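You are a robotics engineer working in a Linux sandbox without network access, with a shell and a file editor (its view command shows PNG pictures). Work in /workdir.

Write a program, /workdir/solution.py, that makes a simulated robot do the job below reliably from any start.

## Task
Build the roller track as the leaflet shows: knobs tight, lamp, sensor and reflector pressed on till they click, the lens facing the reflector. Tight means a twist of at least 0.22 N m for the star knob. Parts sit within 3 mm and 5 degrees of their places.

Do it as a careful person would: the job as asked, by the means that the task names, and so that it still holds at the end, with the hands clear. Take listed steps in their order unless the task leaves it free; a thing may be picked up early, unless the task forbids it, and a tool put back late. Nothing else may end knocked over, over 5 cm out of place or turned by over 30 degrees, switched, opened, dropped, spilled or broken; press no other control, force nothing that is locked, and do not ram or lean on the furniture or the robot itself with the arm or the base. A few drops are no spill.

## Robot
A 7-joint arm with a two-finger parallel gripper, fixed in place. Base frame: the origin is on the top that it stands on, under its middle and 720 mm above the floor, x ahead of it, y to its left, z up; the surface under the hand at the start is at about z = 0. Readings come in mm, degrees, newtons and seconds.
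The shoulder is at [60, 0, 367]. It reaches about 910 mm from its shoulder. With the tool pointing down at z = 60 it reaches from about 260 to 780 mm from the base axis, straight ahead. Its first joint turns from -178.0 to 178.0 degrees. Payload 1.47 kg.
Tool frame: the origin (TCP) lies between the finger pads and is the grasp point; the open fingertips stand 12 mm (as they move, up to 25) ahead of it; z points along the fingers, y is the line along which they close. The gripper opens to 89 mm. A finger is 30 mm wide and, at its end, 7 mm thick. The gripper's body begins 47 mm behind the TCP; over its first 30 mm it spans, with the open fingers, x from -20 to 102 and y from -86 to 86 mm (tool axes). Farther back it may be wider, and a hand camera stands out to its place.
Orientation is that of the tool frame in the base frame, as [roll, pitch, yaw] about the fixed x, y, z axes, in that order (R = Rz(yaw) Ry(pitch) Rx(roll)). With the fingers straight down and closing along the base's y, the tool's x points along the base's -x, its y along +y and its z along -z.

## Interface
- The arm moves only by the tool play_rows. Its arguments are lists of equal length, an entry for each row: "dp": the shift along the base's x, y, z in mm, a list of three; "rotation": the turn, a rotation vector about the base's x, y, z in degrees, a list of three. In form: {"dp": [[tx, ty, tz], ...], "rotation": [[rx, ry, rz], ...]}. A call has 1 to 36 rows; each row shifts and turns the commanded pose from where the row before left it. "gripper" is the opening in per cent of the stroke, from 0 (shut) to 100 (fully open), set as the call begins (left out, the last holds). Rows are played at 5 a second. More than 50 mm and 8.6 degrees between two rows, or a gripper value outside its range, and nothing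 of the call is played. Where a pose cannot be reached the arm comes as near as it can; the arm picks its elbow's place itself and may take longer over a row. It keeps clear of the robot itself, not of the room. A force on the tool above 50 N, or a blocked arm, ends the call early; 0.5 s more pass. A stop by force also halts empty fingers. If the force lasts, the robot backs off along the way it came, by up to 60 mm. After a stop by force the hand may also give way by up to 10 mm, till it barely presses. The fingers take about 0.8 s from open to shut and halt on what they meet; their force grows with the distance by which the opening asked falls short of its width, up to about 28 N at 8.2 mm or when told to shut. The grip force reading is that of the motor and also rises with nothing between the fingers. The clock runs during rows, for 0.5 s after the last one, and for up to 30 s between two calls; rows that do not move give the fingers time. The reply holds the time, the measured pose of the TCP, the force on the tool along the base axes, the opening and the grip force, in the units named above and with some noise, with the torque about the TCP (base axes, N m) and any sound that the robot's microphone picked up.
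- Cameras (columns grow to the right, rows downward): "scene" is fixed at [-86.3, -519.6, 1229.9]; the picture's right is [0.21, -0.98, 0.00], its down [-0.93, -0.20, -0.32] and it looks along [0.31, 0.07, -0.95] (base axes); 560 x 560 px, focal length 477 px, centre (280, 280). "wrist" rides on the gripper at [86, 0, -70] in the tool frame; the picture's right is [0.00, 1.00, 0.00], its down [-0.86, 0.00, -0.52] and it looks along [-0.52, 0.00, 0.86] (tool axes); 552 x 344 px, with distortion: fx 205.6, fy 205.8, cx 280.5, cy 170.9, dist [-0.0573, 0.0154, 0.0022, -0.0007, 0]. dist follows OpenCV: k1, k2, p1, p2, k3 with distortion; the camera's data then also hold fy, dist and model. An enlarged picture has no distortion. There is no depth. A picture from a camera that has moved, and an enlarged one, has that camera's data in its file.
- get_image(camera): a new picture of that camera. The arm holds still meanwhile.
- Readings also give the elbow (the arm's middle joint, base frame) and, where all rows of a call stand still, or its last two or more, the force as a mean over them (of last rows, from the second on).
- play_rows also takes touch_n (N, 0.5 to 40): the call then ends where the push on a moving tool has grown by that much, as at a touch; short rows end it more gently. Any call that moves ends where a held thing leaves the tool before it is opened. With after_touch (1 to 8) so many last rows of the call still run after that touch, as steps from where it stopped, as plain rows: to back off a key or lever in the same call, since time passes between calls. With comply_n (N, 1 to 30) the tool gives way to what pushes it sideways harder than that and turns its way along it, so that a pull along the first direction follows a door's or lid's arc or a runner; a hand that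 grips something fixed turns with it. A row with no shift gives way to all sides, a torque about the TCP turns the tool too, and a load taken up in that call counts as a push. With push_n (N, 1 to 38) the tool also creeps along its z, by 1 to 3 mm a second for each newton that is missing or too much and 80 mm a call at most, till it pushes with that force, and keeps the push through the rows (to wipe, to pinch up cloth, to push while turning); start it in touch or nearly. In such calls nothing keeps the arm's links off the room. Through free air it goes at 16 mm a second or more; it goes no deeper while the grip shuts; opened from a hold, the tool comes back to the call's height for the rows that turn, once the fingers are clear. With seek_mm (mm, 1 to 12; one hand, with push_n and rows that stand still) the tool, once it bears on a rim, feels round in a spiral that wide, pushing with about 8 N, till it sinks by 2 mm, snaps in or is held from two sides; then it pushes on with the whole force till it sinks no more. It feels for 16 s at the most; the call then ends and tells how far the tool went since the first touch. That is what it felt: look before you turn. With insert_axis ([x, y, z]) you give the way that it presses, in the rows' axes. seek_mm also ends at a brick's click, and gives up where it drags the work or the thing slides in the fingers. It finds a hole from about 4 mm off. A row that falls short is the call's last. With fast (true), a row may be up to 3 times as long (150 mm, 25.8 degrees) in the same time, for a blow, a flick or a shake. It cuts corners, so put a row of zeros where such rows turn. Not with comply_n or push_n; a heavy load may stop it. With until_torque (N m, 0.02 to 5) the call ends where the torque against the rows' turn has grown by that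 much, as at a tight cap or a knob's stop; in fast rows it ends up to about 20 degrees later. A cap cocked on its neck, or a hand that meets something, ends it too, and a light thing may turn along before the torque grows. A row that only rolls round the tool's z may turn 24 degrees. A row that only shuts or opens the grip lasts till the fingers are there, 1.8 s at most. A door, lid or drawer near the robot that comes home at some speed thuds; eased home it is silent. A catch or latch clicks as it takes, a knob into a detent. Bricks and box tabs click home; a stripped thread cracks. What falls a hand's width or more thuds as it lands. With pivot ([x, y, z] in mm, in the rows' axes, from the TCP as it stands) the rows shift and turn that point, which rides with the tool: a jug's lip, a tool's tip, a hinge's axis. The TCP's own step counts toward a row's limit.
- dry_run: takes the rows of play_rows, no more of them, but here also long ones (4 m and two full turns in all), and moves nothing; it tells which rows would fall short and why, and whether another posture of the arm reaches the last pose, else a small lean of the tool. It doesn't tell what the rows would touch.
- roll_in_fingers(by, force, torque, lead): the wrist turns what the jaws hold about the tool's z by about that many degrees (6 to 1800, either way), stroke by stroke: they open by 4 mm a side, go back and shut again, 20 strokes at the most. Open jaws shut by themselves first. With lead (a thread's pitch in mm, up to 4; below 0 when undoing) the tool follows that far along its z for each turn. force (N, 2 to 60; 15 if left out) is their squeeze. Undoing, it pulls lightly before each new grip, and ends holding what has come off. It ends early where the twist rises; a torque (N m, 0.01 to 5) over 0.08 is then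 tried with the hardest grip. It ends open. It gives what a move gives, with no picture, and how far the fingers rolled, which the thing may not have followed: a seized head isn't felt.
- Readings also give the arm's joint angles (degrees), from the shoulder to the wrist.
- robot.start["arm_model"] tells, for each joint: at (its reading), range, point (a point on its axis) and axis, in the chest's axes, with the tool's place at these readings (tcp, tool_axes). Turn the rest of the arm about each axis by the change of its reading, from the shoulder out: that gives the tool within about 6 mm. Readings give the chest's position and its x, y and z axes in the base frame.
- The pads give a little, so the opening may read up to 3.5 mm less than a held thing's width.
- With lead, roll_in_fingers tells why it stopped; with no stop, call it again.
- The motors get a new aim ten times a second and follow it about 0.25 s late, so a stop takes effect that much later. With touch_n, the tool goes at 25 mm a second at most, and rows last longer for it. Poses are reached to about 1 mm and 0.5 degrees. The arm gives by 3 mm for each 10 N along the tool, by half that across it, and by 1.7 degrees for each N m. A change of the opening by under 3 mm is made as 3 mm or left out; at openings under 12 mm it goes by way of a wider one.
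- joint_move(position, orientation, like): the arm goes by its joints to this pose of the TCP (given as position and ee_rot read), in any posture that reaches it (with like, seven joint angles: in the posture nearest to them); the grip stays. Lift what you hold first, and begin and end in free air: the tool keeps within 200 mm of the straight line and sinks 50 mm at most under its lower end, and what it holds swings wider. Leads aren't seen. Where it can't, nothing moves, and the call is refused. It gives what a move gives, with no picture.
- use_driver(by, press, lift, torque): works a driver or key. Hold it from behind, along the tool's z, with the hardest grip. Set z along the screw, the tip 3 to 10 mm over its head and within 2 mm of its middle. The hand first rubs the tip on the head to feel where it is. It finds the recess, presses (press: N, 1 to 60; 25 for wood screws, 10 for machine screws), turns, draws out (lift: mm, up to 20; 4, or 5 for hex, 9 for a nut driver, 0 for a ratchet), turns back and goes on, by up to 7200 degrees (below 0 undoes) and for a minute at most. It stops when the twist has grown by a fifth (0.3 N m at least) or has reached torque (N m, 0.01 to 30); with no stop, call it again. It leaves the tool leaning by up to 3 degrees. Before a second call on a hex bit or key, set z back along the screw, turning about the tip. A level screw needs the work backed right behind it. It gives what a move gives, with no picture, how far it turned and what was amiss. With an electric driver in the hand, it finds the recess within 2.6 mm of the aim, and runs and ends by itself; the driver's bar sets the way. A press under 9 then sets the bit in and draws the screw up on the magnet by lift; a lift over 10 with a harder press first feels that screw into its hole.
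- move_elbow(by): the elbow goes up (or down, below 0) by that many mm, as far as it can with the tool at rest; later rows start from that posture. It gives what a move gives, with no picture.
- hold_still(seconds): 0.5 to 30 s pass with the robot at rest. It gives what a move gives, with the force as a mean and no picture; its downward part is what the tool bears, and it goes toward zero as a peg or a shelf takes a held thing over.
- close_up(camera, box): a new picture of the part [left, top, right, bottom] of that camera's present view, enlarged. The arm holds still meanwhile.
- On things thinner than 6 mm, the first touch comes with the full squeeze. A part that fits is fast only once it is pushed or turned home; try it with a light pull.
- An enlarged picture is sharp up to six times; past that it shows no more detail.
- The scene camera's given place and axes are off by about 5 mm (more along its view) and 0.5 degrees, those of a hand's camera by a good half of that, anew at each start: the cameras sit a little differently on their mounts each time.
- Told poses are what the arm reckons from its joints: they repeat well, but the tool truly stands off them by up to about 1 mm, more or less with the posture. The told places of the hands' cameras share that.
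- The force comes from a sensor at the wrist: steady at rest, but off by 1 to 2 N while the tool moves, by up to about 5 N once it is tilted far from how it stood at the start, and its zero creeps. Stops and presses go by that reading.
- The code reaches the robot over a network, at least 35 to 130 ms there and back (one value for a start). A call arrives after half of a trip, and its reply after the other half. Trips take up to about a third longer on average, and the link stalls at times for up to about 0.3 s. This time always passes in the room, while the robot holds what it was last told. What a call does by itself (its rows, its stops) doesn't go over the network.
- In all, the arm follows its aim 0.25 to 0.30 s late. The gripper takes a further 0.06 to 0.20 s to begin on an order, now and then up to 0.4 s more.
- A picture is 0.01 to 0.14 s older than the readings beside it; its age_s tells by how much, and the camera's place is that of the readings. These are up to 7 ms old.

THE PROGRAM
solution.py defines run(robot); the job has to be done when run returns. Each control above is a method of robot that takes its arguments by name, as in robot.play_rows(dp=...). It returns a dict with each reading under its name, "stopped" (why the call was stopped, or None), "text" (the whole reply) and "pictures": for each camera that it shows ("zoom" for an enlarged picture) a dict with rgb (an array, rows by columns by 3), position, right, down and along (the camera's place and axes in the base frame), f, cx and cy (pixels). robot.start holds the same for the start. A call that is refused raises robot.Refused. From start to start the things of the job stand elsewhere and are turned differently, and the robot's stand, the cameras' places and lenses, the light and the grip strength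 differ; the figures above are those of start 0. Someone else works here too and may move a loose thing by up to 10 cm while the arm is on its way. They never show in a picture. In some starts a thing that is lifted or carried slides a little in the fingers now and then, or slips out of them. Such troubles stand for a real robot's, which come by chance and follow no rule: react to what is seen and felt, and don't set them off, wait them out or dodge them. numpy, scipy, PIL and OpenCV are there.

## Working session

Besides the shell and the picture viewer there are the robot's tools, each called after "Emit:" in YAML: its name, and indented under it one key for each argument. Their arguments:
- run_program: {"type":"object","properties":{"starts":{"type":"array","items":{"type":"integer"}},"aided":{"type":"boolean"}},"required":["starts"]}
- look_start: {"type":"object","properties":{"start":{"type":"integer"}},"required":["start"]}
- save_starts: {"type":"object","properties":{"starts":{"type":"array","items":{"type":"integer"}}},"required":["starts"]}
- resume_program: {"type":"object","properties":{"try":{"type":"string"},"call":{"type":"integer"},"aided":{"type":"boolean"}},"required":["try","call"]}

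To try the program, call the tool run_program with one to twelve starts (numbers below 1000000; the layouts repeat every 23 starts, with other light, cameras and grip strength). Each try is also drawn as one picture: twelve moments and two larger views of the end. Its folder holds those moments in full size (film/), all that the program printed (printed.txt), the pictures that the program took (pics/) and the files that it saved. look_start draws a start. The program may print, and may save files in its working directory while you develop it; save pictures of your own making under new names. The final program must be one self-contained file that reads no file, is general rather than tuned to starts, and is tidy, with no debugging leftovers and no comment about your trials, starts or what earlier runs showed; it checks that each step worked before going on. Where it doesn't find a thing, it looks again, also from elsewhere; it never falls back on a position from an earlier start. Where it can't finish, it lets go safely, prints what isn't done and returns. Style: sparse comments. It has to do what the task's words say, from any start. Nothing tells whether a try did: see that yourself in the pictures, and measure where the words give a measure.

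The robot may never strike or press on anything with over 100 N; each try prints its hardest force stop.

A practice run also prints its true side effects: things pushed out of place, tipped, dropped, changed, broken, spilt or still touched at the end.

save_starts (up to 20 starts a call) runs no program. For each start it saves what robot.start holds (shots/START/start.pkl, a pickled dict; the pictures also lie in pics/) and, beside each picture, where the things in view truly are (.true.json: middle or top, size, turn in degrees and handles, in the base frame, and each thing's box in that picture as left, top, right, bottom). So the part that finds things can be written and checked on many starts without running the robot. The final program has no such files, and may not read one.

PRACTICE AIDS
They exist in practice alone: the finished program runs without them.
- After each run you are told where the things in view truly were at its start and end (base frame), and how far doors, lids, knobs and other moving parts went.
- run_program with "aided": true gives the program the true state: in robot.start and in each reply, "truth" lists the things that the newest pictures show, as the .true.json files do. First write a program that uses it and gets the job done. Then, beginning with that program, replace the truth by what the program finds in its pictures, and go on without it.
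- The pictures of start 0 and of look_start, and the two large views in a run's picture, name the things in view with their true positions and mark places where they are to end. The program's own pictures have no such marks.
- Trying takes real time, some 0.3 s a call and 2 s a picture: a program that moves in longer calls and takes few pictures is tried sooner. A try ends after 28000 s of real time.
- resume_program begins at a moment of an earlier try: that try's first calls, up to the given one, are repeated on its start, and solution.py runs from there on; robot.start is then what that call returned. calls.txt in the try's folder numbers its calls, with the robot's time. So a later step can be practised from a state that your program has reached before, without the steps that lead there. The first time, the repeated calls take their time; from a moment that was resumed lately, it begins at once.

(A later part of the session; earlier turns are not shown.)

```bash
cd /workdir; ls; wc -l src/*.py; cat build.py; cat sub.py; cat q.sh
```

```text
base.py
build.py
dev.py
exp1.py
exp2.py
exp3.py
exp4.py
exp5.py
exp6.py
fs.py
k.py
lg.py
ls.py
m1.py
m2.py
m3.py
mont.py
pics
q.sh
runs
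sh.py
shots
solution.py
src
src_bak1
src_bak2
src_bak3
src_bak4
start0
sub.py
t1.py
t10.py
t11.py
t12.py
t13.py
t14.py
t15.py
t16.py
t17.py
t18.py
t19.py
t2.py
t20.py
t21.py
t22.py
t23.py
t24.py
t25.py
t26.py
t27.py
t28.py
t29.py
t3.py
t30.py
t31.py
t32.py
t33.py
t34.py
t35.py
t36.py
t37.py
t38.py
t4.py
t5.py
t6.py
t7.py
t8.py
t9.py
tmp
top.py
tri.py
truth.py
   221 src/a_geo.py
   146 src/b_shapes.py
   249 src/c_view.py
   319 src/d_find.py
   194 src/e_arm.py
   417 src/f_plan.py
   605 src/g_job.py
    84 src/z_dbg.py
  2235 total
import sys,glob
files=[f for f in sorted(glob.glob('/workdir/src/*.py'))]+sys.argv[1:]
open('/workdir/solution.py','w').write('\n\n'.join(open(f).read() for f in files))
def sub(f,a,b,n=1):
    f='/workdir/src/'+f+'.py'; s=open(f).read(); assert s.count(a)>=1,(f,a); open(f,'w').write(s.replace(a,b) if n==0 else s.replace(a,b,n))
#!/bin/bash
# only the unusual lines of a run
python3 ls.py $1 "$2" "${3:-ZZZZ}" | grep -v -E 'hand#.* H0 .* (0\.[6-9]|1\.0)[0-9]$|touch \[.* -?[01]\.[0-9] ?\]|confirm.*quality (0\.[6-9]|1).*tones (0\.[6-9]|1)|lump|sight.*score (0\.[5-9]|1)|grasp.*cost -?[0-4]\..*True|known|felt \[.* -?[06]\.[0-9] ?\]|^ frame|touch \[.* ([6-9]|1[0-2])\.[0-9] ?\]' | awk '/^STEP/{s=$2" "$3" "$4;next}{if(s){print "["s"]";s=""};print}' | sed -E 's/stopped in row//; s/; the commanded.*//; s/hold \[0\. 0\. /h[/' | cut -c1-130
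```

```bash
cd /workdir; cat src/a_geo.py src/b_shapes.py
```

```text
"""Builds the roller track: finds the parts with the hand camera and fits them in the leaflet's order."""
import collections
import contextlib
import functools
import itertools

import cv2
import numpy as np
from scipy import ndimage
from scipy.spatial import ConvexHull
from scipy.spatial.transform import Rotation

X, Y, Z = np.eye(3)


# ---------------------------------------------------------------- geometry (mm, degrees)

def turn(axis, degrees):
    x, y, z = axis
    c, s = np.cos(np.radians(degrees)), np.sin(np.radians(degrees))
    k = 1 - c
    return np.array([[c + x * x * k, x * y * k - z * s, x * z * k + y * s],
                     [y * x * k + z * s, c + y * y * k, y * z * k - x * s],
                     [z * x * k - y * s, z * y * k + x * s, c + z * z * k]])


def pose(p=(0, 0, 0), R=None):
    T = np.eye(4)
    T[:3, 3] = p
    if R is not None:
        T[:3, :3] = R
    return T


def flat(x, y, z=0.0, yaw=0.0):
    return pose((x, y, z), turn(Z, yaw))


def twist(v):
    return pose(v[:3], Rotation.from_rotvec(v[3:], degrees=True).as_matrix())


def rotvec(R):
    return Rotation.from_matrix(R[:3, :3]).as_rotvec(degrees=True)


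def untwist(T):
    return np.r_[T[:3, 3], rotvec(T)]


def inv(T):
    return pose(-T[:3, :3].T @ T[:3, 3], T[:3, :3].T)


def put(T, points):
    return np.asarray(points, float) @ T[:3, :3].T + T[:3, 3]


def shifted(T, by):
    return pose(T[:3, 3] + by, T[:3, :3])


def unrolled(T, up):
    """A pose rolled about its x axis till its z axis points up as far as it can."""
    x = T[:3, 0]
    y = unit(np.cross(up, x))
    return pose(T[:3, 3], np.c_[x, y, np.cross(x, y)])


def norm(v):
    return np.sqrt(np.einsum("...i,...i", v, v))


def unit(v):
    v = np.asarray(v, float)
    return v / (norm(v)[..., None] + 1e-12)


def wrap(degrees, period=360):
    return (degrees + period / 2) % period - period / 2


def heading(v):
    return np.degrees(np.arctan2(v[1], v[0]))


def angle(a, b):
    return np.degrees(np.arccos(np.clip(unit(a) @ unit(b), -1, 1)))


def passes(body, eye, rays):
    """Which rays pass through the sphere round a body."""
    to_centre = body.centre - eye
    return (to_centre @ to_centre - body.radius ** 2) * np.einsum("ij,ij->i", rays, rays) < (rays @ to_centre) ** 2


class Solid:
    """A convex piece of a thing, with its colour's name."""

    def __init__(self, points, tone=None, creases=True):
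        hull = ConvexHull(points)
        self.tone = tone
        self.vertices = hull.points[hull.vertices]
        self.planes, face = np.unique(np.round(hull.equations, 6), axis=0, return_inverse=True)
        self.centre = self.vertices.mean(0)
        self.radius = norm(self.vertices - self.centre).max()
        rows = [(*np.delete(hull.simplices[i], k), face[i], face[j])
                for i, near in enumerate(hull.neighbors) for k, j in enumerate(near)
                if j > i and face[i] != face[j]]
        a, b, left, right = np.array(rows).T
        self.ends = np.stack([hull.points[a], hull.points[b]], 1)
        self.sides = np.stack([self.planes[left], self.planes[right]], 1)
        self.sharp = (np.sum(self.sides[:, 0, :3] * self.sides[:, 1, :3], 1) < 0.85) & creases

    def entry(self, eye, rays):
        """The multiple of each ray at which it enters the solid; infinite where it misses."""
        result = np.full(len(rays), np.inf)
        near = passes(self, eye, rays)
        if near.any():
            slope = rays[near] @ self.planes[:, :3].T
            t = -(self.planes[:, :3] @ eye + self.planes[:, 3]) / np.where(slope == 0, 1e-12, slope)
            first = np.where(slope < 0, t, -np.inf).max(1)
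            last = np.where(slope >= 0, t, np.inf).min(1)
            result[near] = np.where((first < last) & (last > 0), first, np.inf)
        return result


def corners(x, y, z):
    return np.array(list(itertools.product(x, y, z)), float)


def box(x, y, z, tone=None, bevel=0.0):
    if not bevel:
        return Solid(corners(x, y, z), tone)
    full = np.array([x, y, z], float)
    inset = full + [bevel, -bevel]
    return Solid(np.vstack([corners(*np.where(np.arange(3)[:, None] == k, full, inset)) for k in range(3)]),
                 tone, creases=False)


def lathe(profile, tone=None, at=(0, 0, 0), axis=2, sides=24, creases=True):
    t = np.arange(sides) * 2 * np.pi / sides
    points = np.vstack([np.c_[r * np.cos(t), r * np.sin(t), np.full(sides, h)] for r, h in profile])
    return Solid(np.roll(points, axis + 1, 1) + at, tone, creases)


class Shape:
    """Solids, and rims of holes as (centre, radius) in faces that look up."""

    def __init__(self, solids, holes=(), contour_only=False):
        self.solids, self.holes, self.contour_only = solids, holes, contour_only
        self.vertices = np.vstack([s.vertices for s in solids])
        self.boxes = np.array([[s.vertices.min(0) for s in solids], [s.vertices.max(0) for s in solids]])
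        self.centre = (self.vertices.min(0) + self.vertices.max(0)) / 2
        self.radius = norm(self.vertices - self.centre).max()

    def entry(self, eye, rays):
        result = np.full(len(rays), np.inf)
        near = passes(self, eye, rays)
        if near.any():
            result[near] = np.min([s.entry(eye, rays[near]) for s in self.solids], 0)
        return result

    def gap(self, points, limit):
        """About how far each point is outside the shape, up to a limit."""
        result, columns = np.full(len(points), float(limit)), points.T.copy()
        low, high = self.boxes[0] - limit, self.boxes[1] + limit
        for k in np.flatnonzero(np.all((low < columns.max(1)) & (high > columns.min(1)), 1)):
            near = np.all((columns > low[k, :, None]) & (columns < high[k, :, None]), 0)
            if near.any():
                planes = self.solids[k].planes
                result[near] = np.minimum(result[near], (planes[:, :3] @ columns[:, near] + planes[:, 3:]).max(0))
        return result

    def outline(self, eye, spacing):
        """Points on the edges seen from eye: place, direction, outward side, length, tone, and whether on the contour."""
        rows = []
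        for s in self.solids:
            front = s.sides[..., :3] @ eye + s.sides[..., 3] > 0
            keep = (front[:, 0] != front[:, 1]) | (front.all(1) & s.sharp)
            rows.append((s.ends[keep], s.sides[keep, :, :3].sum(1), np.tile(s.centre, (keep.sum(), 1)), ~front[keep].all(1),
                         np.full(keep.sum(), s.tone, object)))
        for centre, radius in self.holes:
            t = np.arange(13) * np.pi / 6
            ring = centre + radius * 1.035 * np.c_[np.cos(t), np.sin(t), 0 * t]
            rows.append((np.stack([ring[:-1], ring[1:]], 1), np.tile(Z, (12, 1)), np.tile(centre, (12, 1)), np.zeros(12, bool),
                         np.full(12, None)))
        ends, out, inner, rim, tone = (np.concatenate(c) for c in zip(*rows))
        span = ends[:, 1] - ends[:, 0]
        count = np.maximum(1, np.round(norm(span) / spacing)).astype(int)
        k = np.repeat(np.arange(len(ends)), count)
        share = (np.arange(len(k)) - np.repeat(np.cumsum(count) - count, count) + 0.5) / count[k]
        points = ends[k, 0] + span[k] * share[:, None]
        side = unit(np.cross(span[k], points - eye))
        side *= np.where(np.sum(side * (points - inner[k]), 1) < 0, -1, 1)[:, None]
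        rays = points + 0.15 * np.where(rim[k, None], side, unit(out[k])) - eye
        hit = self.entry(eye, rays)
        seen = np.isinf(hit) if self.contour_only else hit > 1 - 0.6 / norm(rays)
        return tuple(a[seen] for a in (points, unit(span[k]), side, norm(span[k]) / count[k], tone[k], np.isinf(hit)))


def clearance(points, bodies, limit):
    """How far the points keep from the bodies, given as (shape, pose), up to a limit."""
    columns = points.T.copy()
    low, high = columns.min(1), columns.max(1)
    for bulk, T in bodies:
        centre = put(T, bulk.centre)
        if norm(np.maximum(np.maximum(low - centre, centre - high), 0)) < bulk.radius + limit:
            limit = min(limit, bulk.gap((T[:3, :3].T @ (columns - T[:3, 3:])).T, limit).min())
            if limit < -3:
                break
    return limit


def gaps(points, bodies, limit):
    """How far each point keeps from the bodies, up to a limit."""
    return np.min([bulk.gap(put(inv(T), points), limit) for bulk, T in bodies], 0)


def swept(points, direction, distances):
    return (points + np.multiply.outer(distances, direction)[:, None]).reshape(-1, 3)
# ---------------------------------------------------------------- the things and the hand

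TOP = 52.0
SLOTS = 52.0 * (np.arange(6) - 2.5)
STUDS = [(u, v) for v in (86, -86) for u in (-90, 90)]
PEG_U, PIN_U, SOCKET_U, SIDE_V = 168.0, 200.0, -170.0, 86.0


def post(radius, low, high, at=(0, 0, 0), axis=2):
    return lathe([(radius * 1.03, low), (radius * 1.03, high)], at=at, axis=axis, sides=12)


def frame_shapes():
    """The frame as seen and as bumped into: x runs toward the end stop, y toward the lamp's side."""
    seen = [box((186, 214), (-58, 58), (22, TOP), "blue"), box((-188, -168), (-58, 58), (12, 32), "blue")]
    bulk = list(seen)
    for s in (1, -1):
        wall, flange = sorted((s * 58, s * 70.3)), sorted((s * 70.3, s * 104))
        seen += [box((-190, 214), flange, (TOP - 4, TOP), "blue"), box((-190, 214), wall, (0, TOP - 12), "blue")]
        for a, b in zip([-190, *(SLOTS + 4.7)], [*(SLOTS - 4.7), 214]):
            ridge = (a + 3 * (a > -190), b - 3 * (b < 214))
            seen.append(Solid(np.vstack([corners((a, b), wall, (TOP - 12, TOP - 3)), corners(ridge, wall, [TOP])]), "blue"))
        peg = np.vstack([corners((-5, 5), (-5, 5), (0, 12)), corners((-3.3, 3.3), (-3.3, 3.3), [15])])
        seen += [Solid(peg + [PEG_U, s * SIDE_V, TOP]),
                 lathe([(4, 0), (4, 22), (2.2, 26)], at=(PIN_U, s * 32, TOP), sides=16)]
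        bulk += [box((-190, 214), wall, (0, TOP)), box((-190, 214), flange, (TOP - 4, TOP)),
                 box((-190, 214), sorted((s * 70, s * 97)), (0, 4)),
                 post(7, 0, 15, (PEG_U, s * SIDE_V, TOP)), post(4, 0, 26, (PIN_U, s * 32, TOP))]
    seen += [lathe([(3, 0), (3, 14.5), (2, 16)], at=(u, v, TOP), sides=16) for u, v in STUDS]
    seen.append(lathe([(8, 0), (8, 9), (6, 12)], at=(SOCKET_U, SIDE_V, TOP), creases=False))
    bulk += [post(3, 0, 16, (u, v, TOP)) for u, v in STUDS] + [post(8, 0, 12, (SOCKET_U, SIDE_V, TOP))]
    return Shape(seen), Shape(bulk)


def roller_shape(tone):
    caps = [lathe([(12, end * 54.9), (12, end * 55.6)], "cap", axis=0) for end in (1, -1) if tone == "steel"]
    return Shape([lathe([(13.3, -54.9), (15, -53.3), (15, 53.3), (13.3, 54.9)], tone, axis=0, sides=32, creases=False),
                  lathe([(3.2, -67), (4, -66.2), (4, 66.2), (3.2, 67)], "steel", axis=0, sides=16, creases=False), *caps])


def knob_shape():
    solids = [lathe([(8, 0), (8, 22)], "black", creases=False)]
    for lobe in range(6):
        t = np.radians(np.linspace(-30, 30, 7) + 60 * lobe)
        r = 14.8 + 1.95 * np.cos(6 * t)
        rings = [np.c_[np.r_[0, (r - b) * np.cos(t)], np.r_[0, (r - b) * np.sin(t)], np.full(8, h)]
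                 for b, h in ((0.7, 22), (0, 23), (0, 33.5), (1.1, 35))]
        solids.append(Solid(np.vstack(rings), "black", creases=False))
    return Shape(solids, contour_only=True)


def lamp_shape():
    t = np.radians(np.linspace(0, 84, 7))
    dome = [(15.6, 16.4), *zip(15.6 * np.cos(t), 37 + 15.7 * np.sin(t))]
    return Shape([lathe([(16.2, 0), (16.2, 16.4)], "black", creases=False), lathe(dome, "orange", creases=False)])


FRAME, FRAME_BULK = frame_shapes()
FRAME_SPACE = Shape([box((-165, 183), (-55, 55), (0, TOP)), box((-190, 214), (-104, 104), (TOP, 200))])
ROLLER_BULK = Shape([post(15, -55, 55, axis=0), post(4, -67, 67, axis=0)])
SHAPES = {
    "steel roller": roller_shape("steel"),
    "brake roller": roller_shape("black"),
    "guide rail": Shape([box((-145, 145), (-18, 22), (0, 3), "yellow"), box((-145, 145), (-22, -18), (0, 22), "yellow")],
                        [(np.array([u, 6, 3]), 4) for u in (-90, 90)]),
    "star knob": knob_shape(),
    "end stop": Shape([box((-49.9, 49.9), (-11.9, 11.9), (0, 45), "red")], [(np.array([u, 0, 45]), 4.85) for u in (-32, 32)]),
    "reflector": Shape([box((-11, 11), (-12.5, 12.5), (0, 17), "white"), box((-11, 11), (-12.5, 12.5), (17, 21.5), "white", 1),
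                        box((-15, 15), (-4.5, 4.5), (21.5, 54), "white", 1), box((-12, 12), (3, 5.3), (26, 51), "red")]),
    "light sensor": Shape([box((-11, 11), (-11, 11), (0, 17), "green"), box((-11, 11), (-11, 11), (17, 50), "green", 1.4),
                           lathe([(7.5, 11), (7.5, 18.6), (6.5, 19.6)], "black", (0, 0, 38), 1, creases=False),
                           lathe([(4, -11), (4, -16)], "steel", (0, 0, 29), 1, 16, creases=False)]),
    "signal lamp": lamp_shape(),
}
BULKS = {
    "steel roller": ROLLER_BULK,
    "brake roller": ROLLER_BULK,
    "guide rail": SHAPES["guide rail"],
    "star knob": Shape([post(8, 0, 22), post(16.5, 22, 35)]),
    "end stop": SHAPES["end stop"],
    "reflector": Shape([box((-11, 11), (-12.5, 12.5), (0, 21.5)), box((-15, 15), (-4.5, 5.3), (21.5, 54))]),
    "light sensor": Shape([box((-11, 11), (-11, 11), (0, 50)), box((-8, 8), (-16, 21), (25, 46))]),
    "signal lamp": Shape([post(16, 0, 16), post(15.5, 16, 52)]),
}

LEAFLET = Shape([Solid([(x, y, z) for x in (-210, 210) for y, z in ((0, 0), (135, 265), (138, 264), (4, 0))], "white")])
LEAFLET_BULK = Shape([Solid([(x, y, z) for x in (-215, 215) for y, z in ((-4, 0), (131, 268), (140, 268), (197, 0))])])
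WALL = Shape([box((-1100, 1100), (195, 250), (0, 1200))])
TRAY = Shape([box((-134, 134), (-95, 95), (0, 6), "wood")])
TRAY_BULK = Shape(TRAY.solids + [box((x - 5, x + 5), (y - 19, y + 19), (6, 13))
                                 for x in (-120, -36, 36, 120) for y in (-62, 0, 62)])
STAND = Shape([box((-140, 140), (-128, 224), (68, 100)), post(118, 0, 68, (0, 40, 0)), post(62, 100, 440, (60, 0, 0)),
               post(40, 100, 1200, (-105, 165, 0))])
STROKE = 89
CAMERA = (86, 0, -70)


def tip_depth(width):
    """How far the fingertips stand ahead of the TCP at an opening."""
    return np.sqrt(55 ** 2 - (width / 2 - 9) ** 2) - 30


def finger_solids(width, grow=0.0):
    h, tip, solids = width / 2, tip_depth(width), []
    for s in (1, -1):
        for half, outline in ((15, [(0, 0), (7, 0), (7, -17), (0, -17)]),
                              (15, [(0, -17), (11, -17), (11, -39), (0, -39)]),
                              (17, [(0, -39), (15, -39), (29, -57), (32, -70), (0, -70)]),
                              (8, [(20, -57), (30, -57), (42, -74), (42, -88), (20, -100)])):
            solids.append(Solid([(x, s * (h + y + (grow if y else -grow)), tip + z + grow * (z > -50))
                                 for x in (-half - grow, half + grow) for y, z in outline]))
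    return solids


PALM = Solid(np.vstack([corners((-23, 23), (-51, 51), [-47]), corners((-37, 37), (-50, 50), (-110, -150))]))
HAND_SOLIDS = [PALM, box((-58, -30), (-19, 19), (-122, -68)), box((70, 108), (-18, 18), (-100, -57)),
               Solid(np.vstack([corners([30], (-8, 8), (-122, -102)), corners([80], (-8, 8), (-98, -78))])),
               post(45, -250, -150)]


@functools.lru_cache(maxsize=None)
def finger_shape(width):
    return Shape(finger_solids(width, 1.2) + [PALM])


def skin(solids, spacing):
    """Points on the solids' corners and edges, and across their larger faces."""
    points = []
    for s in solids:
        pairs = [(a, b) for a, b in itertools.combinations(s.vertices, 2)
                 if np.abs(s.planes[:, :3] @ (a + b) / 2 + s.planes[:, 3]).min() < 1e-3]
        points += [np.linspace(a, b, int(norm(b - a) / spacing) + 2) for a, b in pairs]
    points = np.vstack(points)
    return points[np.unique(np.round(points / (0.6 * spacing)), axis=0, return_index=True)[1]]


@functools.lru_cache(maxsize=None)
def hand_points(width, fine=True):
    solids = finger_solids(width)
    tips, rest = solids[0::4] + solids[1::4], solids[2::4] + solids[3::4] + HAND_SOLIDS
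    return np.vstack([skin(tips, 5 if fine else 14), skin(rest, 14 if fine else 28)])


@functools.lru_cache(maxsize=None)
def part_points(kind, fine=False):
    return skin(SHAPES[kind].solids, 4) if fine else skin(BULKS[kind].solids, 10)
```

```bash
cd /workdir; cat src/c_view.py
```

```text
# ---------------------------------------------------------------- pictures and pose fitting

def ramp(x, zero, one):
    return np.clip((x - zero) / (one - zero), 0, 1)


def grey(rg, bg):
    return ramp(bg - rg, 0.08, 0.16) * ramp(bg - rg, 0.52, 0.42) * ramp(np.abs(bg + rg), 0.22, 0.14)


# How well a colour suits each name, from its brightness and its red and blue against green, all relative to the table.
TONES = {
    "blue": lambda lum, rg, bg: ramp(bg, 0.22, 0.30) * ramp(rg, -0.16, -0.23),
    "yellow": lambda lum, rg, bg: ramp(bg, -0.26, -0.37) * ramp(rg, 0.28, 0.20) * ramp(rg, -0.12, -0.04),
    "orange": lambda lum, rg, bg: ramp(bg, -0.2, -0.33) * ramp(rg, 0.22, 0.32),
    "red": lambda lum, rg, bg: ramp(rg, 0.25, 0.42) * ramp(bg, -0.26, -0.14),
    "green": lambda lum, rg, bg: ramp(rg + bg, -0.22, -0.38) * ramp(rg, -0.14, -0.26),
    "black": lambda lum, rg, bg: np.maximum(grey(rg, bg) * ramp(lum, -0.05, -0.25),
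                                            ramp(lum, -1.0, -1.3) * ramp(np.abs(rg) + np.abs(bg), 0.5, 0.35)),
    "cap": lambda lum, rg, bg: grey(rg, bg) * ramp(lum, 0.1, -0.15),
    "steel": lambda lum, rg, bg: grey(rg, bg) * ramp(lum, -0.5, -0.2),
    "white": lambda lum, rg, bg: grey(rg, bg) * ramp(lum, -0.6, -0.3),
    "wood": lambda lum, rg, bg: ramp(bg - rg, -0.11, -0.19) * ramp(bg - rg, -0.55, -0.45) * ramp(np.abs(bg + rg), 0.24, 0.17),
    "table": lambda lum, rg, bg: ramp(np.abs(bg - rg + 0.02), 0.15, 0.10) * ramp(np.abs(bg + rg), 0.14, 0.09),
}


def lookup(image, pixels):
    p = np.clip(pixels, -1, 9999).astype("f4").reshape(len(pixels), -1, 2)
    values = cv2.remap(image, p[..., 0], p[..., 1], cv2.INTER_LINEAR, borderMode=cv2.BORDER_REPLICATE)
    return values.reshape(pixels.shape[:-1] + image.shape[2:])


def log_colour(rgb):
    """Brightness and two colour differences, all as logarithms."""
    return np.log(rgb + 10) @ np.array([[1 / 3, 1, 0], [1 / 3, -1, -1], [1 / 3, 0, 1]], "f4")


class View:
    """An undistorted picture with its camera; mount is the correction to the camera's told place."""

    def __init__(self, picture, mount=None, tool=None, width=None):
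        self.rgb = picture["rgb"]
        self.smooth = cv2.GaussianBlur(self.rgb.astype("f4"), (0, 0), 0.8)
        self.f = picture["f"]
        self.middle = np.array([picture["cx"], picture["cy"]]) - 0.5
        self.size = np.array(self.rgb.shape[1::-1])
        u, _, vt = np.linalg.svd(np.array([picture[k] for k in ("right", "down", "along")], float).T)
        self.told = pose(picture["position"], u @ vt)
        self.mount = np.eye(4) if mount is None else mount
        self.tool, self.width = tool, width
        self.table = np.zeros(3)
        self.tones = {}

    @property
    def T(self):
        return self.told @ self.mount

    @property
    def eye(self):
        return self.T[:3, 3]

    def project(self, points):
        c = put(inv(self.T), points)
        return self.middle + self.f * c[..., :2] / np.maximum(c[..., 2:], 1e-3)

    def rays(self, pixels):
        xy = (np.asarray(pixels, float) - self.middle) / self.f
        return np.concatenate([xy, np.ones_like(xy[..., :1])], -1) @ self.T[:3, :3].T

    def on_level(self, pixels, z):
        rays = self.rays(pixels)
        return self.eye + rays * ((z - self.eye[2]) / np.minimum(rays[..., 2:], -1e-3))

    def inside(self, pixels, margin=0):
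        return np.all((pixels >= margin) & (pixels <= self.size - 1 - margin), -1)

    def shows(self, points, margin=0):
        return self.inside(self.project(points), margin) & (put(inv(self.T), points)[..., 2] > 25)

    def depth(self, rays, blockers):
        """The multiple of each ray at which it meets the hand or one of the blockers."""
        result = np.full(len(rays), np.inf)
        hand = [] if self.tool is None else [(finger_shape(self.width), self.tool)]
        for shape, T in [*blockers, *hand]:
            result = np.minimum(result, shape.entry(put(inv(T), self.eye), rays @ T[:3, :3]))
        return result

    def hidden(self, points, blockers):
        rays = points - self.eye
        return self.depth(rays, blockers) < 1 - 1.5 / norm(rays)

    def clear_of(self, blockers):
        """A coarse picture that is 1 where neither the hand nor a blocker shows."""
        grid = np.dstack(np.meshgrid(*[np.arange(0, n + 5, 6) for n in self.size]))
        free = np.isinf(self.depth(self.rays(grid.reshape(-1, 2)), blockers)).reshape(grid.shape[:2])
        return cv2.erode(free.astype("f4"), np.ones((2, 2)))

    def tone(self, names, pixels):
        if names not in self.tones:
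            colour = np.moveaxis(log_colour(self.smooth) - self.table.astype("f4"), -1, 0)
            self.tones[names] = np.max([TONES[name](*colour) for name in names.split()], 0)
        return lookup(self.tones[names], pixels)

    def sample(self, pixels):
        return log_colour(lookup(self.smooth, pixels))


class Edges:
    """For points on a shape's edges: the edges that a picture shows near them, as offsets along the normal."""

    def __init__(self, view, shape, T, reach, blockers=(), spacing=7, pick=None):
        self.view = view
        eye = put(inv(T), view.eye)
        depth = max(norm(eye - shape.centre), 60)
        points, along, side, length, tone, contour = shape.outline(eye, spacing * depth / view.f)
        world = put(T, points)
        keep = view.shows(world, 3)
        if pick is not None:
            keep &= pick(points, tone, contour)
        keep[keep] = ~view.hidden(world[keep], blockers)
        self.count = int(keep.sum())
        if self.count < 6:
            self.count = 0
            return
        self.points, self.tone, self.contour, world = points[keep], tone[keep], contour[keep], world[keep]
        self.start = view.project(world)
        tangent = view.project(world + 0.1 * along[keep] @ T[:3, :3].T) - self.start
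        self.weight = np.minimum(norm(tangent) * 10 * length[keep] / spacing, 1.5)
        tangent = unit(tangent)
        self.normal = tangent[:, ::-1] * [1, -1]
        outward = view.project(world + 0.1 * side[keep] @ T[:3, :3].T) - self.start
        self.normal *= np.where(np.sum(self.normal * outward, 1) < 0, -1, 1)[:, None]
        self.scale = view.f / put(inv(view.T), world)[:, 2]
        half = int(np.clip(reach * np.median(self.scale), 4, 70)) + 3
        steps = np.arange(-half, half + 1.0)
        line = self.start[:, None] + steps[:, None] * self.normal[:, None]
        rgb = np.mean([lookup(view.smooth, line + k * tangent[:, None]) for k in (-2, 0, 2)], 0)
        profile = log_colour(rgb)
        change = norm(rgb[:, 2:] - rgb[:, :-2])
        before, here, after = change[:, :-2], change[:, 1:-1], change[:, 2:]
        contrast = norm((profile[:, 3:-1] - profile[:, 1:-3]) * [1, 1.5, 1.5])
        strength = contrast ** 2 / (contrast ** 2 + 0.07 ** 2) * ((here >= before) & (here > after))
        strength *= view.inside(line[:, 2:-2], 1) * self.likeness(profile)
        offset = steps[2:-2] + 0.5 * (before - after) / np.minimum(before - 2 * here + after, -1e-6)
        best = np.argsort(-strength, 1)[:, :6]
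        self.strength = np.take_along_axis(strength, best, 1)
        self.offset = np.where(self.strength > 0, np.take_along_axis(offset, best, 1), 0)

    def likeness(self, profile):
        """On the contour and round a roller's cap, favours steps from the thing's own colour to another."""
        result = np.full((self.count, profile.shape[1] - 4), 0.6)
        for tone in set(self.tone) & set(TONES):
            rows = (self.tone == tone) & (self.contour | (tone == "cap"))
            if not rows.any():
                continue
            own = np.pad(TONES[tone](*np.moveaxis(profile[rows] - self.view.table, -1, 0)), ((0, 0), (1, 1)), "edge")
            brighter = profile[rows, 4:, 0] - profile[rows, :-4, 0]
            if tone == "cap":
                result[rows] = 0.02 + 3 * own[:, :-6] * ramp(brighter, 0.03, 0.15)
            elif tone == "steel":  # its rim mirrors the surroundings
                span = int(5 * np.median(self.scale)) + 1
                inward = cv2.dilate(own, np.ones((1, span)), anchor=(span - 1, 0))
                result[rows] = 0.1 + 1.9 * inward[:, :-6] * (1 - 0.9 * own[:, 5:-1])
            else:
                step = own[:, :-6] * (1 - 0.75 * own[:, 6:])
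                if tone == "black":  # it takes on the hue of bright things nearby
                    step = np.maximum(step, 0.7 * ramp(brighter, 0.2, 0.5) * ramp(profile[rows, :-4, 0] - self.view.table[0], -0.2, -0.5))
                result[rows] = 0.1 + 0.9 * step
        return result

    def moved(self, T):
        return np.sum((self.view.project(put(T, self.points)) - self.start) * self.normal, 1)

    def pull(self, T, blur):
        """How far each point is from its likeliest edge (px), and how sure that is."""
        gap = self.offset - self.moved(T)[:, None]
        sigma = np.maximum(blur * self.scale, 0.9)
        odds = self.strength * np.exp(-0.5 * (gap / sigma[:, None]) ** 2)
        total = odds.sum(1)
        return (odds * gap).sum(1) / (total + 1e-9), total / (total + 0.15) * self.weight, sigma

    def support(self, T, within=0.5):
        gap = self.offset - self.moved(T)[:, None]
        slack = np.maximum(within * self.scale, 1.2)[:, None]
        mirrored = (2.5 * self.scale * (self.tone == "steel"))[:, None]
        near = (gap < slack) & (gap > -slack - mirrored) & (self.strength > 0.12)
        return np.sum(near.any(1) * self.weight), self.weight.sum()


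def refine(edges_of, pose_of, x, spread, reach, rounds=3):
    """Fits the parameters x, each held to zero by its spread; pose_of(x) gives the pose and sets any camera correction."""
    x, spread = np.array(x, float), np.array(spread, float)
    free = np.flatnonzero(spread > 0)
    blurs = np.geomspace(reach / 2, 0.25, rounds * 4).reshape(rounds, 4)
    sets, H = [], np.diag(1 / spread[free] ** 2)
    for row in blurs:
        sets = [e for e in edges_of(pose_of(x), max(2.5 * row[0], 2)) if e.count]
        if not sets:
            break
        for blur in row:
            T = pose_of(x)
            gap, sure, sigma = (np.concatenate(c) for c in zip(*[e.pull(T, blur) for e in sets]))
            base = np.concatenate([e.moved(T) for e in sets])
            J = np.empty((len(base), len(free)))
            for column, k in enumerate(free):
                T = pose_of(x + 0.01 * (np.arange(len(x)) == k))
                J[:, column] = (np.concatenate([e.moved(T) for e in sets]) - base) / 0.01
            weighted = J.T * (sure / sigma ** 2)
            H = weighted @ J + np.diag(1 / spread[free] ** 2)
            x[free] += np.linalg.solve(H, weighted @ gap - x[free] / spread[free] ** 2)
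    T = pose_of(x)
    found, total = np.sum([e.support(T) for e in sets] + [(0, 1e-6)], 0)
    return x, found / total, total


def fit(views, shape, T, spread, reach, blockers=(), about=None, rounds=3):
    """Refines a pose. The spreads are along and about the axes of the pose 'about' (default: level, at the shape's middle)."""
    about = pose(put(T, shape.centre)) if about is None else about
    rest = inv(about) @ T

    def pose_of(x):
        return about @ twist(x) @ rest

    def edges_of(now, within):
        return [Edges(v, shape, now, within, blockers) for v in views]

    x, quality, amount = refine(edges_of, pose_of, np.zeros(6), spread, reach, rounds)
    return pose_of(x), quality, amount


def agreement(views, shape, T, blockers=()):
    """How far the shape's visible pieces have their own colours in the pictures; small pieces count too."""
    grid = np.dstack(np.meshgrid(*[np.linspace(0, 1, 36)] * 2)).reshape(-1, 2)
    tones = np.array([s.tone for s in shape.solids], object)
    sums = {tone: np.array([0, 1e-6]) for tone in tones if tone}
    for view in views:
        pixels = view.project(put(T, shape.vertices))
        low, high = np.clip(pixels.min(0), 0, view.size - 1), np.clip(pixels.max(0), 0, view.size - 1)
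        pixels = low + grid * (high - low)
        rays = view.rays(pixels)
        depths = np.array([s.entry(put(inv(T), view.eye), rays @ T[:3, :3]) for s in shape.solids])
        seen = depths.min(0) < view.depth(rays, blockers)
        for tone in sums:
            own = seen & (tones[depths.argmin(0)] == tone)
            if own.any():
                sums[tone] += np.array([view.tone(tone, pixels[own]).sum(), own.sum()]) * np.prod(high - low)
    hits, area = np.transpose(list(sums.values()))
    return np.average(hits / area, weights=area ** 0.35)
```

```bash
cd /workdir; cat src/d_find.py
```

```text
# ---------------------------------------------------------------- finding things

class Chart:
    """A grid over the table, onto which pictures are laid as if all they show lay at one height."""

    def __init__(self, views, centre, half, cell, masks=()):
        self.views, self.cell = views, cell
        self.origin = np.array(centre[:2]) - half
        ticks = np.arange(0, 2 * half + cell / 2, cell)
        self.xy = np.dstack(np.meshgrid(ticks, ticks)) + self.origin
        self.clear = [view.clear_of(masks) for view in views]

    def at(self, grid, points):
        return lookup(grid.astype("f4"), (points[..., :2] - self.origin) / self.cell)

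    def covered(self, bodies, heights, margin):
        """The cells within a margin of the bodies at any of the heights."""
        result = np.zeros(self.xy.shape[:2], bool)
        for bulk, T in bodies:
            near = norm(self.xy - put(T, bulk.centre)[:2]) < bulk.radius + margin
            for z in heights if near.any() else []:
                result[near] |= bulk.gap(put(inv(T), np.c_[self.xy[near], np.full(near.sum(), z)]), margin + 1) < margin
        return result

    def layers(self, z):
        """For each view: the cells that it shows at a height, and their pixels."""
        points = np.dstack([self.xy, np.full(self.xy.shape[:2], z)])
        for view, clear in zip(self.views, self.clear):
            rows, columns = (np.flatnonzero(view.shows(points[::8, ::8], -40).any(k)) for k in (1, 0))
            if len(rows):
                part = np.s_[max(8 * rows[0] - 8, 0):8 * rows[-1] + 9, max(8 * columns[0] - 8, 0):8 * columns[-1] + 9]
                pixels = view.project(points[part])
                steep = ramp(norm(points[part] - view.eye), 2.2 * (view.eye[2] - z), 1.4 * (view.eye[2] - z))
                yield view, part, pixels, view.inside(pixels) * lookup(clear, pixels / 6) * steep

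    def level(self, tones, z):
        """How much of the tones each cell shows, and by how many views. The blue frame hides what is behind it."""
        amount, seen = np.zeros((2, *self.xy.shape[:2]), "f4")
        for view, part, pixels, weight in self.layers(z):
            if tones != "blue":
                weight = weight * (1 - 0.9 * view.tone("blue", pixels))
            amount[part] += weight * view.tone(tones, pixels)
            seen[part] += weight
        return amount / (seen + 0.02), seen

    def peaks(self, tones, z, inner, outer, yaws, count, allowed=True):
        """Level poses at which the inner rectangles show the tones and the outer ones don't, best first."""
        share, seen = self.level(tones, z)
        known = np.minimum(seen, 1)
        reach = int(norm(np.abs(np.reshape(inner + outer, (-1, 2, 2))).max(2)).max() / self.cell) + 1
        offsets = np.dstack(np.meshgrid(*[np.arange(-reach, reach + 1) * self.cell] * 2))
        best, best_yaw = np.zeros((2, *share.shape))
        for yaw in yaws:
            x, y = np.moveaxis(offsets @ turn(Z, yaw)[:2, :2], 2, 0)
            means = []
            for rectangles, doubt in ((inner, 0), (outer, 0.5)):
                kernel = np.any([(x >= a) & (x <= b) & (y >= c) & (y <= d) for a, b, c, d in rectangles], 0).astype("f4")
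                total, weight = (cv2.filter2D(m, -1, kernel / kernel.sum(), borderType=cv2.BORDER_CONSTANT)
                                 for m in (share * known, known))
                means.append((total + doubt * 0.3 * (1 - weight)) / (weight + 0.3 * (1 - weight)))
            better = (means[0] - means[1] > best) & allowed
            best[better], best_yaw[better] = (means[0] - means[1])[better], yaw
        found = []
        while len(found) < count and best.max() > 0.25:
            k = np.unravel_index(best.argmax(), best.shape)
            found.append((best[k], flat(*self.xy[k], 0, best_yaw[k])))
            local = (self.xy - self.xy[k]) @ turn(Z, best_yaw[k])[:2, :2]
            best[np.all(np.abs(local) < np.abs(inner).max(0)[1::2] * 1.5 + 6, 2)] = 0
        return found


def blob(length, width, gap=8, band=12):
    """A rectangle and a band round it."""
    a, b = length / 2, width / 2
    c, d = a + gap, b + gap
    return [(-a, a, -b, b)], [(-c, c, d, d + band), (-c, c, -d - band, -d), (c, c + band, -d, d), (-c - band, -c, -d, d)]


class Kind:
    """How a kind of part is found: its tones at a height, its size from above, the turns to try on a find
    and the score of a clear sight. Its rests tell which of its directions may point down, and how many regrips it is from upright then."""

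    def __init__(self, count, tones, height, size, turns, clear, rests=()):
        self.count, self.tones, self.height, self.size, self.turns, self.clear = count, tones, height, size, turns, clear
        self.rests = [(-Z, 0), *rests]


SIDES = [(X, 1), (-X, 1), (Y, 1), (-Y, 1)]
KINDS = {
    "guide rail": Kind(2, "yellow", 6, (284, 40), (0, 180), 0.8, [(unit((0, -6, -5)), 0.5), (-Y, 1), (unit((0, -7, 6)), 1.5), (unit((0, 3, 7)), 2)]),
    "end stop": Kind(1, "red", 25, (96, 22), (0,), 0.7, [(X, 1), (-X, 1), (Y, 2), (-Y, 2)]),
    "steel roller": Kind(5, "steel", 19, (108, 24), (0,), 0.35),
    "brake roller": Kind(1, "black", 19, (106, 26), (0,), 0.45),
    "signal lamp": Kind(1, "orange", 32, (24, 24), (0,), 0.6, SIDES),
    "light sensor": Kind(1, "green", 28, (20, 20), range(0, 360, 45), 0.55, SIDES + [(Z, 2)]),
    "reflector": Kind(1, "white red", 22, (20, 20), range(0, 360, 45), 0.5, [(X, 1), (-X, 1), (unit((0, 4, 1)), 1), (unit((0, -4, 1)), 1), (Z, 2)]),
    "star knob": Kind(4, "black", 28, (26, 26), (0, 30), 0.55, SIDES + [(Z, 2)]),
}


def resting(kind, down=-Z):
    """The pose in which a part lies at the origin with one of its directions down."""
    axis = np.cross(down, -Z)
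    R = turn(unit(axis) if norm(axis) > 0.01 else X, angle(down, -Z))
    return pose(-R @ SHAPES[kind].centre * [1, 1, 0] - Z * (SHAPES[kind].vertices @ R[2]).min(), R)


class Thing:
    def __init__(self, kind, T, score=1.0):
        self.kind, self.T, self.score = kind, T, score
        self.shape, self.bulk = SHAPES[kind], BULKS[kind]
        self.fitted, self.sure = False, True
        self.failed, self.bad_places, self.drags = [], [], 0

    @property
    def centre(self):
        return put(self.T, self.shape.centre)

    @property
    def points(self):
        return put(self.T, part_points(self.kind))

    @property
    def is_long(self):
        return self.shape.radius > 40

    @property
    def is_upright(self):
        return self.T[2, 2] > 0.99

    @property
    def rest(self):
        return min(KINDS[self.kind].rests, key=lambda rest: self.T[2, :3] @ rest[0])


def shown(view, shape, T, blockers):
    """The share of a shape that a view shows."""
    points = put(T, shape.centre + 0.7 * (shape.vertices[::max(1, len(shape.vertices) // 24)] - shape.centre))
    within = points[view.shows(points, 8)]
    return (~view.hidden(within, blockers)).sum() / len(points) if len(within) else 0


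def nearest_views(views, shape, T, blockers, count=4):
    """The views that show the most of a shape."""
    shares = [shown(view, shape, T, blockers) for view in views]
    worth = [share ** 2 * view.f / norm(view.eye - put(T, shape.centre)) * (share > 0.25) for view, share in zip(views, shares)]
    return [views[k] for k in np.argsort(worth)[::-1][:count] if worth[k] > 0]


def match(views, kind, guesses, blockers, reach=12):
    """The best fit of a part from the guessed poses. A roller may lie on the tray."""
    shape = SHAPES[kind]
    views = nearest_views(views, shape, guesses[0], blockers)
    raised = ("roller" in kind) * min(len(views) / 2, 1)
    spread = [reach, reach, 4 * raised, 0, 10 * raised, 20 * (kind != "signal lamp")]
    best = Thing(kind, guesses[0], 0.0)
    for T in guesses if views else []:
        T, quality, _ = fit(views, shape, T, spread, reach, blockers, flat(*put(T, shape.centre), heading(T[:3, 0])))
        score = quality * np.sqrt(agreement(views, shape, T, blockers))
        if score > best.score:
            best = Thing(kind, T, score)
    return best


def find_parts(chart, ground, kind, blockers):
    """The parts of a kind that stand upright, clear of the blockers."""
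    spec, count, found = KINDS[kind], KINDS[kind].count, []
    yaws = range(0, 180, 4 if spec.size[0] > 200 else 9) if spec.size[0] > spec.size[1] else [0]
    allowed = ground.holds(chart.xy) & ~chart.covered(blockers, [spec.height], 8)
    for contrast, T in chart.peaks(spec.tones, spec.height, *blob(*spec.size), yaws, count + 5, allowed):
        if sum(t.score > 0.75 * contrast for t in found) >= count:
            break
        thing = match(chart.views, kind, [T @ flat(0, 0, 18 * ("roller" in kind), yaw) for yaw in spec.turns], blockers)
        log(f"   cand {kind} {np.round(thing.centre)} {heading(thing.T[:3, 0]):.0f} contrast {contrast:.2f} score {thing.score:.2f}")
        thing.score = np.sqrt(thing.score * contrast)
        if thing.score > 0.5 and all(norm(thing.centre - t.centre) > 20 for t in found):
            found.append(thing)
    return sorted(found, key=lambda t: -t.score)[:count]


@functools.lru_cache(maxsize=None)
def probes(kind):
    """Points about a part's middle, within its coloured pieces and round them, with the weights that they count by."""
    shape = SHAPES[kind]
    points = np.random.default_rng(0).uniform(shape.vertices.min(0) - 10, shape.vertices.max(0) + 10, (8000, 3))
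    gap = Shape([s for s in shape.solids if s.tone in KINDS[kind].tones]).gap(points, 12)
    inner, outer = points[gap < 0][:110], points[(gap > 4) & (gap < 10)][:110]
    return np.vstack([inner, outer]) - shape.centre, np.repeat([1 / len(inner), -0.5 / len(outer)], [len(inner), len(outer)])


def settle(views, kind, T, blockers):
    """The part fitted freely from a guess. It has to lie on something, and if it stands on the table, it stands straight."""
    shape = SHAPES[kind]
    T, quality, _ = fit(views, shape, T, [8, 8, 8, 12, 12, 15], 8, blockers)
    lowest = put(T, shape.vertices)[:, 2].min()
    if kind == "end stop" and T[2, 2] < -0.5:
        T = T @ pose(2 * shape.centre, turn(X, 180))
    if "roller" in kind:
        T = unrolled(T, Z)
    elif angle(T[:3, 2], Z) < 7 and lowest < 3:
        T = flat(*put(T, shape.centre)[:2], 0, heading(T[:3, 0])) @ resting(kind)
    room = gaps(put(T, part_points(kind)), blockers, 9)
    floating, sunk = min(room.min(), lowest), max(-np.percentile(room, 8), 0) + max(-lowest, 0)
    possible = (0.5 + 0.5 * ramp(max(floating, sunk), 8, 3)) * ramp(np.mean(room < 1.5), 0.6, 0.4)
    return Thing(kind, T, quality * np.sqrt(agreement(views, shape, T, blockers)) * possible)


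def search(chart, kind, blockers, count, allowed=True):
    """Parts of a kind, however they lie, best first. Poses are shifted and turned till they fill
    the space in which the views agree on the part's colour, and then fitted to the edges."""
    spec, shape, cell = KINDS[kind], SHAPES[kind], chart.cell
    layers = [(z, *chart.level(spec.tones, z)) for z in np.arange(cell / 2, 125, cell)]
    space = np.array([share ** 2 * ramp(seen, 0, 1.6) * (allowed & ~chart.covered(blockers, [z], 2)) for z, share, seen in layers])
    origin = np.r_[chart.origin, cell / 2]
    points, weights = probes(kind)
    starts = np.array([turn(Z, yaw) @ resting(kind, down)[:3, :3] for down, _ in spec.rests for yaw in range(0, 360, 15)])
    dense, found = ndimage.gaussian_filter(space, 6 / cell), []
    while len(found) < count and dense.max() > 0.12:
        labels = ndimage.label(dense > 0.7 * dense.max())[0]
        lump = labels == labels.flat[dense.argmax()]
        dense[ndimage.binary_dilation(lump, iterations=5)] = 0
        R, p = starts, np.tile(np.argwhere(lump).mean(0)[::-1] * cell + origin, (len(starts), 1))
        for step in np.geomspace(shape.radius / 3, 1.5, 16):
            moves = np.array([twist(step * v * [1, 1, 1, *[50 / shape.radius] * 3]) for v in np.r_[np.eye(7, 6), -np.eye(6)]])
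            R, p = moves[:, None, :3, :3] @ R, p + moves[:, None, :3, 3]
            cells = (R @ points.T + (p - origin)[..., None]) / cell
            fill = ndimage.map_coordinates(space, np.moveaxis(cells, 2, 0)[::-1], order=1) @ weights
            R, p, fill = (a[fill.argmax(0), np.arange(len(starts))] for a in (R, p, fill))
        best = fill.reshape(-1, 6).argmax(1) + np.arange(0, len(fill), 6)
        guesses = [pose(p[k], R[k]) @ pose(-shape.centre) for k in best[np.argsort(-fill[best])] if fill[k] >= fill.max() - 0.2]
        views = nearest_views(chart.views, shape, guesses[0], blockers)
        things = [settle(views, kind, T, blockers) for T in guesses if views and fill.max() > 0.15]
        found.append(max(things, key=lambda t: t.score, default=Thing(kind, guesses[0], 0.0)))
        found[-1].score *= ramp(fill.max(), 0.1, 0.4)
        log(f"   lump {kind} {found[-1].centre.round()} up {found[-1].T[2, :3].round(2)} fill {fill.max():.2f} score {found[-1].score:.2f} others {sorted({(round(float(t.score), 2), t.rest[1]) for t in things})[::-1][1:5]}")
    return sorted(found, key=lambda t: -t.score)


class Ground:
    """Where the table is, and what stands on it that the job has no name for."""

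    def __init__(self, views, frame):
        self.chart = Chart(views, frame[:3, 3], 850, 5, [(STAND, np.eye(4))])
        self.unknown = self.chart.level("table", 0)[0] < 0.5
        wide = cv2.morphologyEx((~self.unknown).astype("u1"), cv2.MORPH_OPEN, np.ones((5, 5)))
        _, labels, stats, _ = cv2.connectedComponentsWithStats(wide | self.chart.covered([(FRAME_BULK, frame)], [TOP], 30))
        cells = np.argwhere(labels == 1 + stats[1:, 4].argmax())[:, ::-1]
        self.top = cv2.fillConvexPoly(np.zeros_like(wide), cv2.convexHull(cells), 1)
        self.top[self.chart.covered([(STAND, np.eye(4))], [84], 0)] = 0
        self.clutter = np.zeros(wide.shape, "f4")

    def holds(self, points):
        return self.chart.at(cv2.erode(self.top, np.ones((5, 5))), points) > 0.5

    def explain(self, bodies):
        """Whatever else hides the table is taken to be the taller, the wider it is."""
        self.unknown &= ~self.chart.covered(bodies, [2, 15, 30, TOP - 2], 14)
        unknown = cv2.morphologyEx(self.unknown.astype("u1"), cv2.MORPH_OPEN, np.ones((2, 2)))
        self.clutter = unknown * (30 + 2 * self.chart.cell * cv2.distanceTransform(unknown, cv2.DIST_L2, 3))


def table_colour(views, centre):
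    """The prevailing colour round a place."""
    points = np.c_[np.dstack(np.meshgrid(*[np.arange(-280, 281, 12)] * 2)).reshape(-1, 2) + centre[:2], np.zeros(47 * 47)]
    colours = np.vstack([v.sample(v.project(points[v.shows(points)])) for v in views if v.shows(points).any()])
    colours = colours[colours[:, 1] > colours[:, 2] + 0.06]
    colour = np.median(colours, 0)
    for within in (0.1, 0.06, 0.06):
        colour = np.median(colours[norm(colours[:, 1:] - colour[1:]) < within], 0)
    return colour


def find_frame(views, centre):
    """The frame's pose, or None. Also corrects the hand camera's place, which all the views share."""
    chart = Chart(views, centre, 550, 5)
    inner = [(-200, 200, 62, 100), (-200, 200, -100, -62)]
    outer = [(-150, 150, -25, 25), (-200, 200, 125, 150), (-200, 200, -150, -125), (220, 245, -100, 100), (-245, -220, -100, 100)]
    for _, T in chart.peaks("blue", TOP - 4, inner, outer, range(0, 180, 3), 1):
        views = nearest_views(views, FRAME, T, [], 10)
        T = calibrate(views, T @ pose((-12, 0, 0)), 26, lambda points, tone, contour: contour & (np.abs(points[:, 0]) < 160))[0]
        guesses = [T @ pose((12, 0, 0)) @ flat(0, 0, 0, yaw) @ pose((-12, 0, 0)) for yaw in (0, 180)]
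        T = max((fit(views, FRAME, G, [10, 10, 0, 0, 0, 3], 14) for G in guesses), key=lambda r: r[1])[0]
        T, quality = calibrate(views, calibrate(views, T, 10)[0], 3)
        if quality > 0.5:
            return T
    return None


def calibrate(views, frame, reach, pick=None, blockers=()):
    def pose_of(x):
        views[0].mount[:] = twist(x[3:])
        return frame @ flat(x[0], x[1], 0, x[2])

    def edges_of(now, within):
        return [Edges(v, FRAME, now, within, blockers, 10, pick) for v in views]

    x, quality, _ = refine(edges_of, pose_of, np.r_[0, 0, 0, untwist(views[0].mount)], [9, 9, 2, 2, 2, 3, 0.3, 0.3, 0.3], reach)
    log("   calibrate", np.round(x, 2), round(quality, 2))
    return pose_of(x), quality


def find_fixtures(ground, frame):
    """Standing leaflets, the wall that they back onto and the roller tray, as (bulk, pose)."""
    chart, found = ground.chart, []
    inner = [(-208, 208, 2, 26), (-208, -180, 0, 90), (180, 208, 0, 90)]
    outer = [(-210, 210, -36, -6), (220, 260, -10, 60), (-260, -220, -10, 60)]
    inland = cv2.erode(ground.top, np.ones((15, 15))) > 0
    for contrast, T in chart.peaks("white", 0, inner, outer, range(0, 360, 5), 2, inland):
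        T, quality, _ = fit(nearest_views(chart.views, LEAFLET, T, [], 6), LEAFLET, T, [12, 12, 0, 0, 0, 4], 20, about=T)
        log("   leaflet", np.round(T[:2, 3]), round(heading(T[:3, 0])), round(contrast, 2), round(quality, 2))
        if contrast > 0.55:
            found.append((LEAFLET_BULK, T))
    found += [(WALL, T) for _, T in found[:1]]
    for contrast, T in chart.peaks("wood", 6, *blob(262, 184), range(0, 180, 5), 1, inland):
        T, quality, _ = fit(nearest_views(chart.views, TRAY, T, []), TRAY, T, [10, 10, 0, 0, 0, 4], 14, [(FRAME_BULK, frame)])
        log("   tray", np.round(T[:2, 3]), round(heading(T[:3, 0])), round(contrast, 2), round(quality, 2))
        if quality > 0.35:
            found.append((TRAY_BULK, T))
    return found
```

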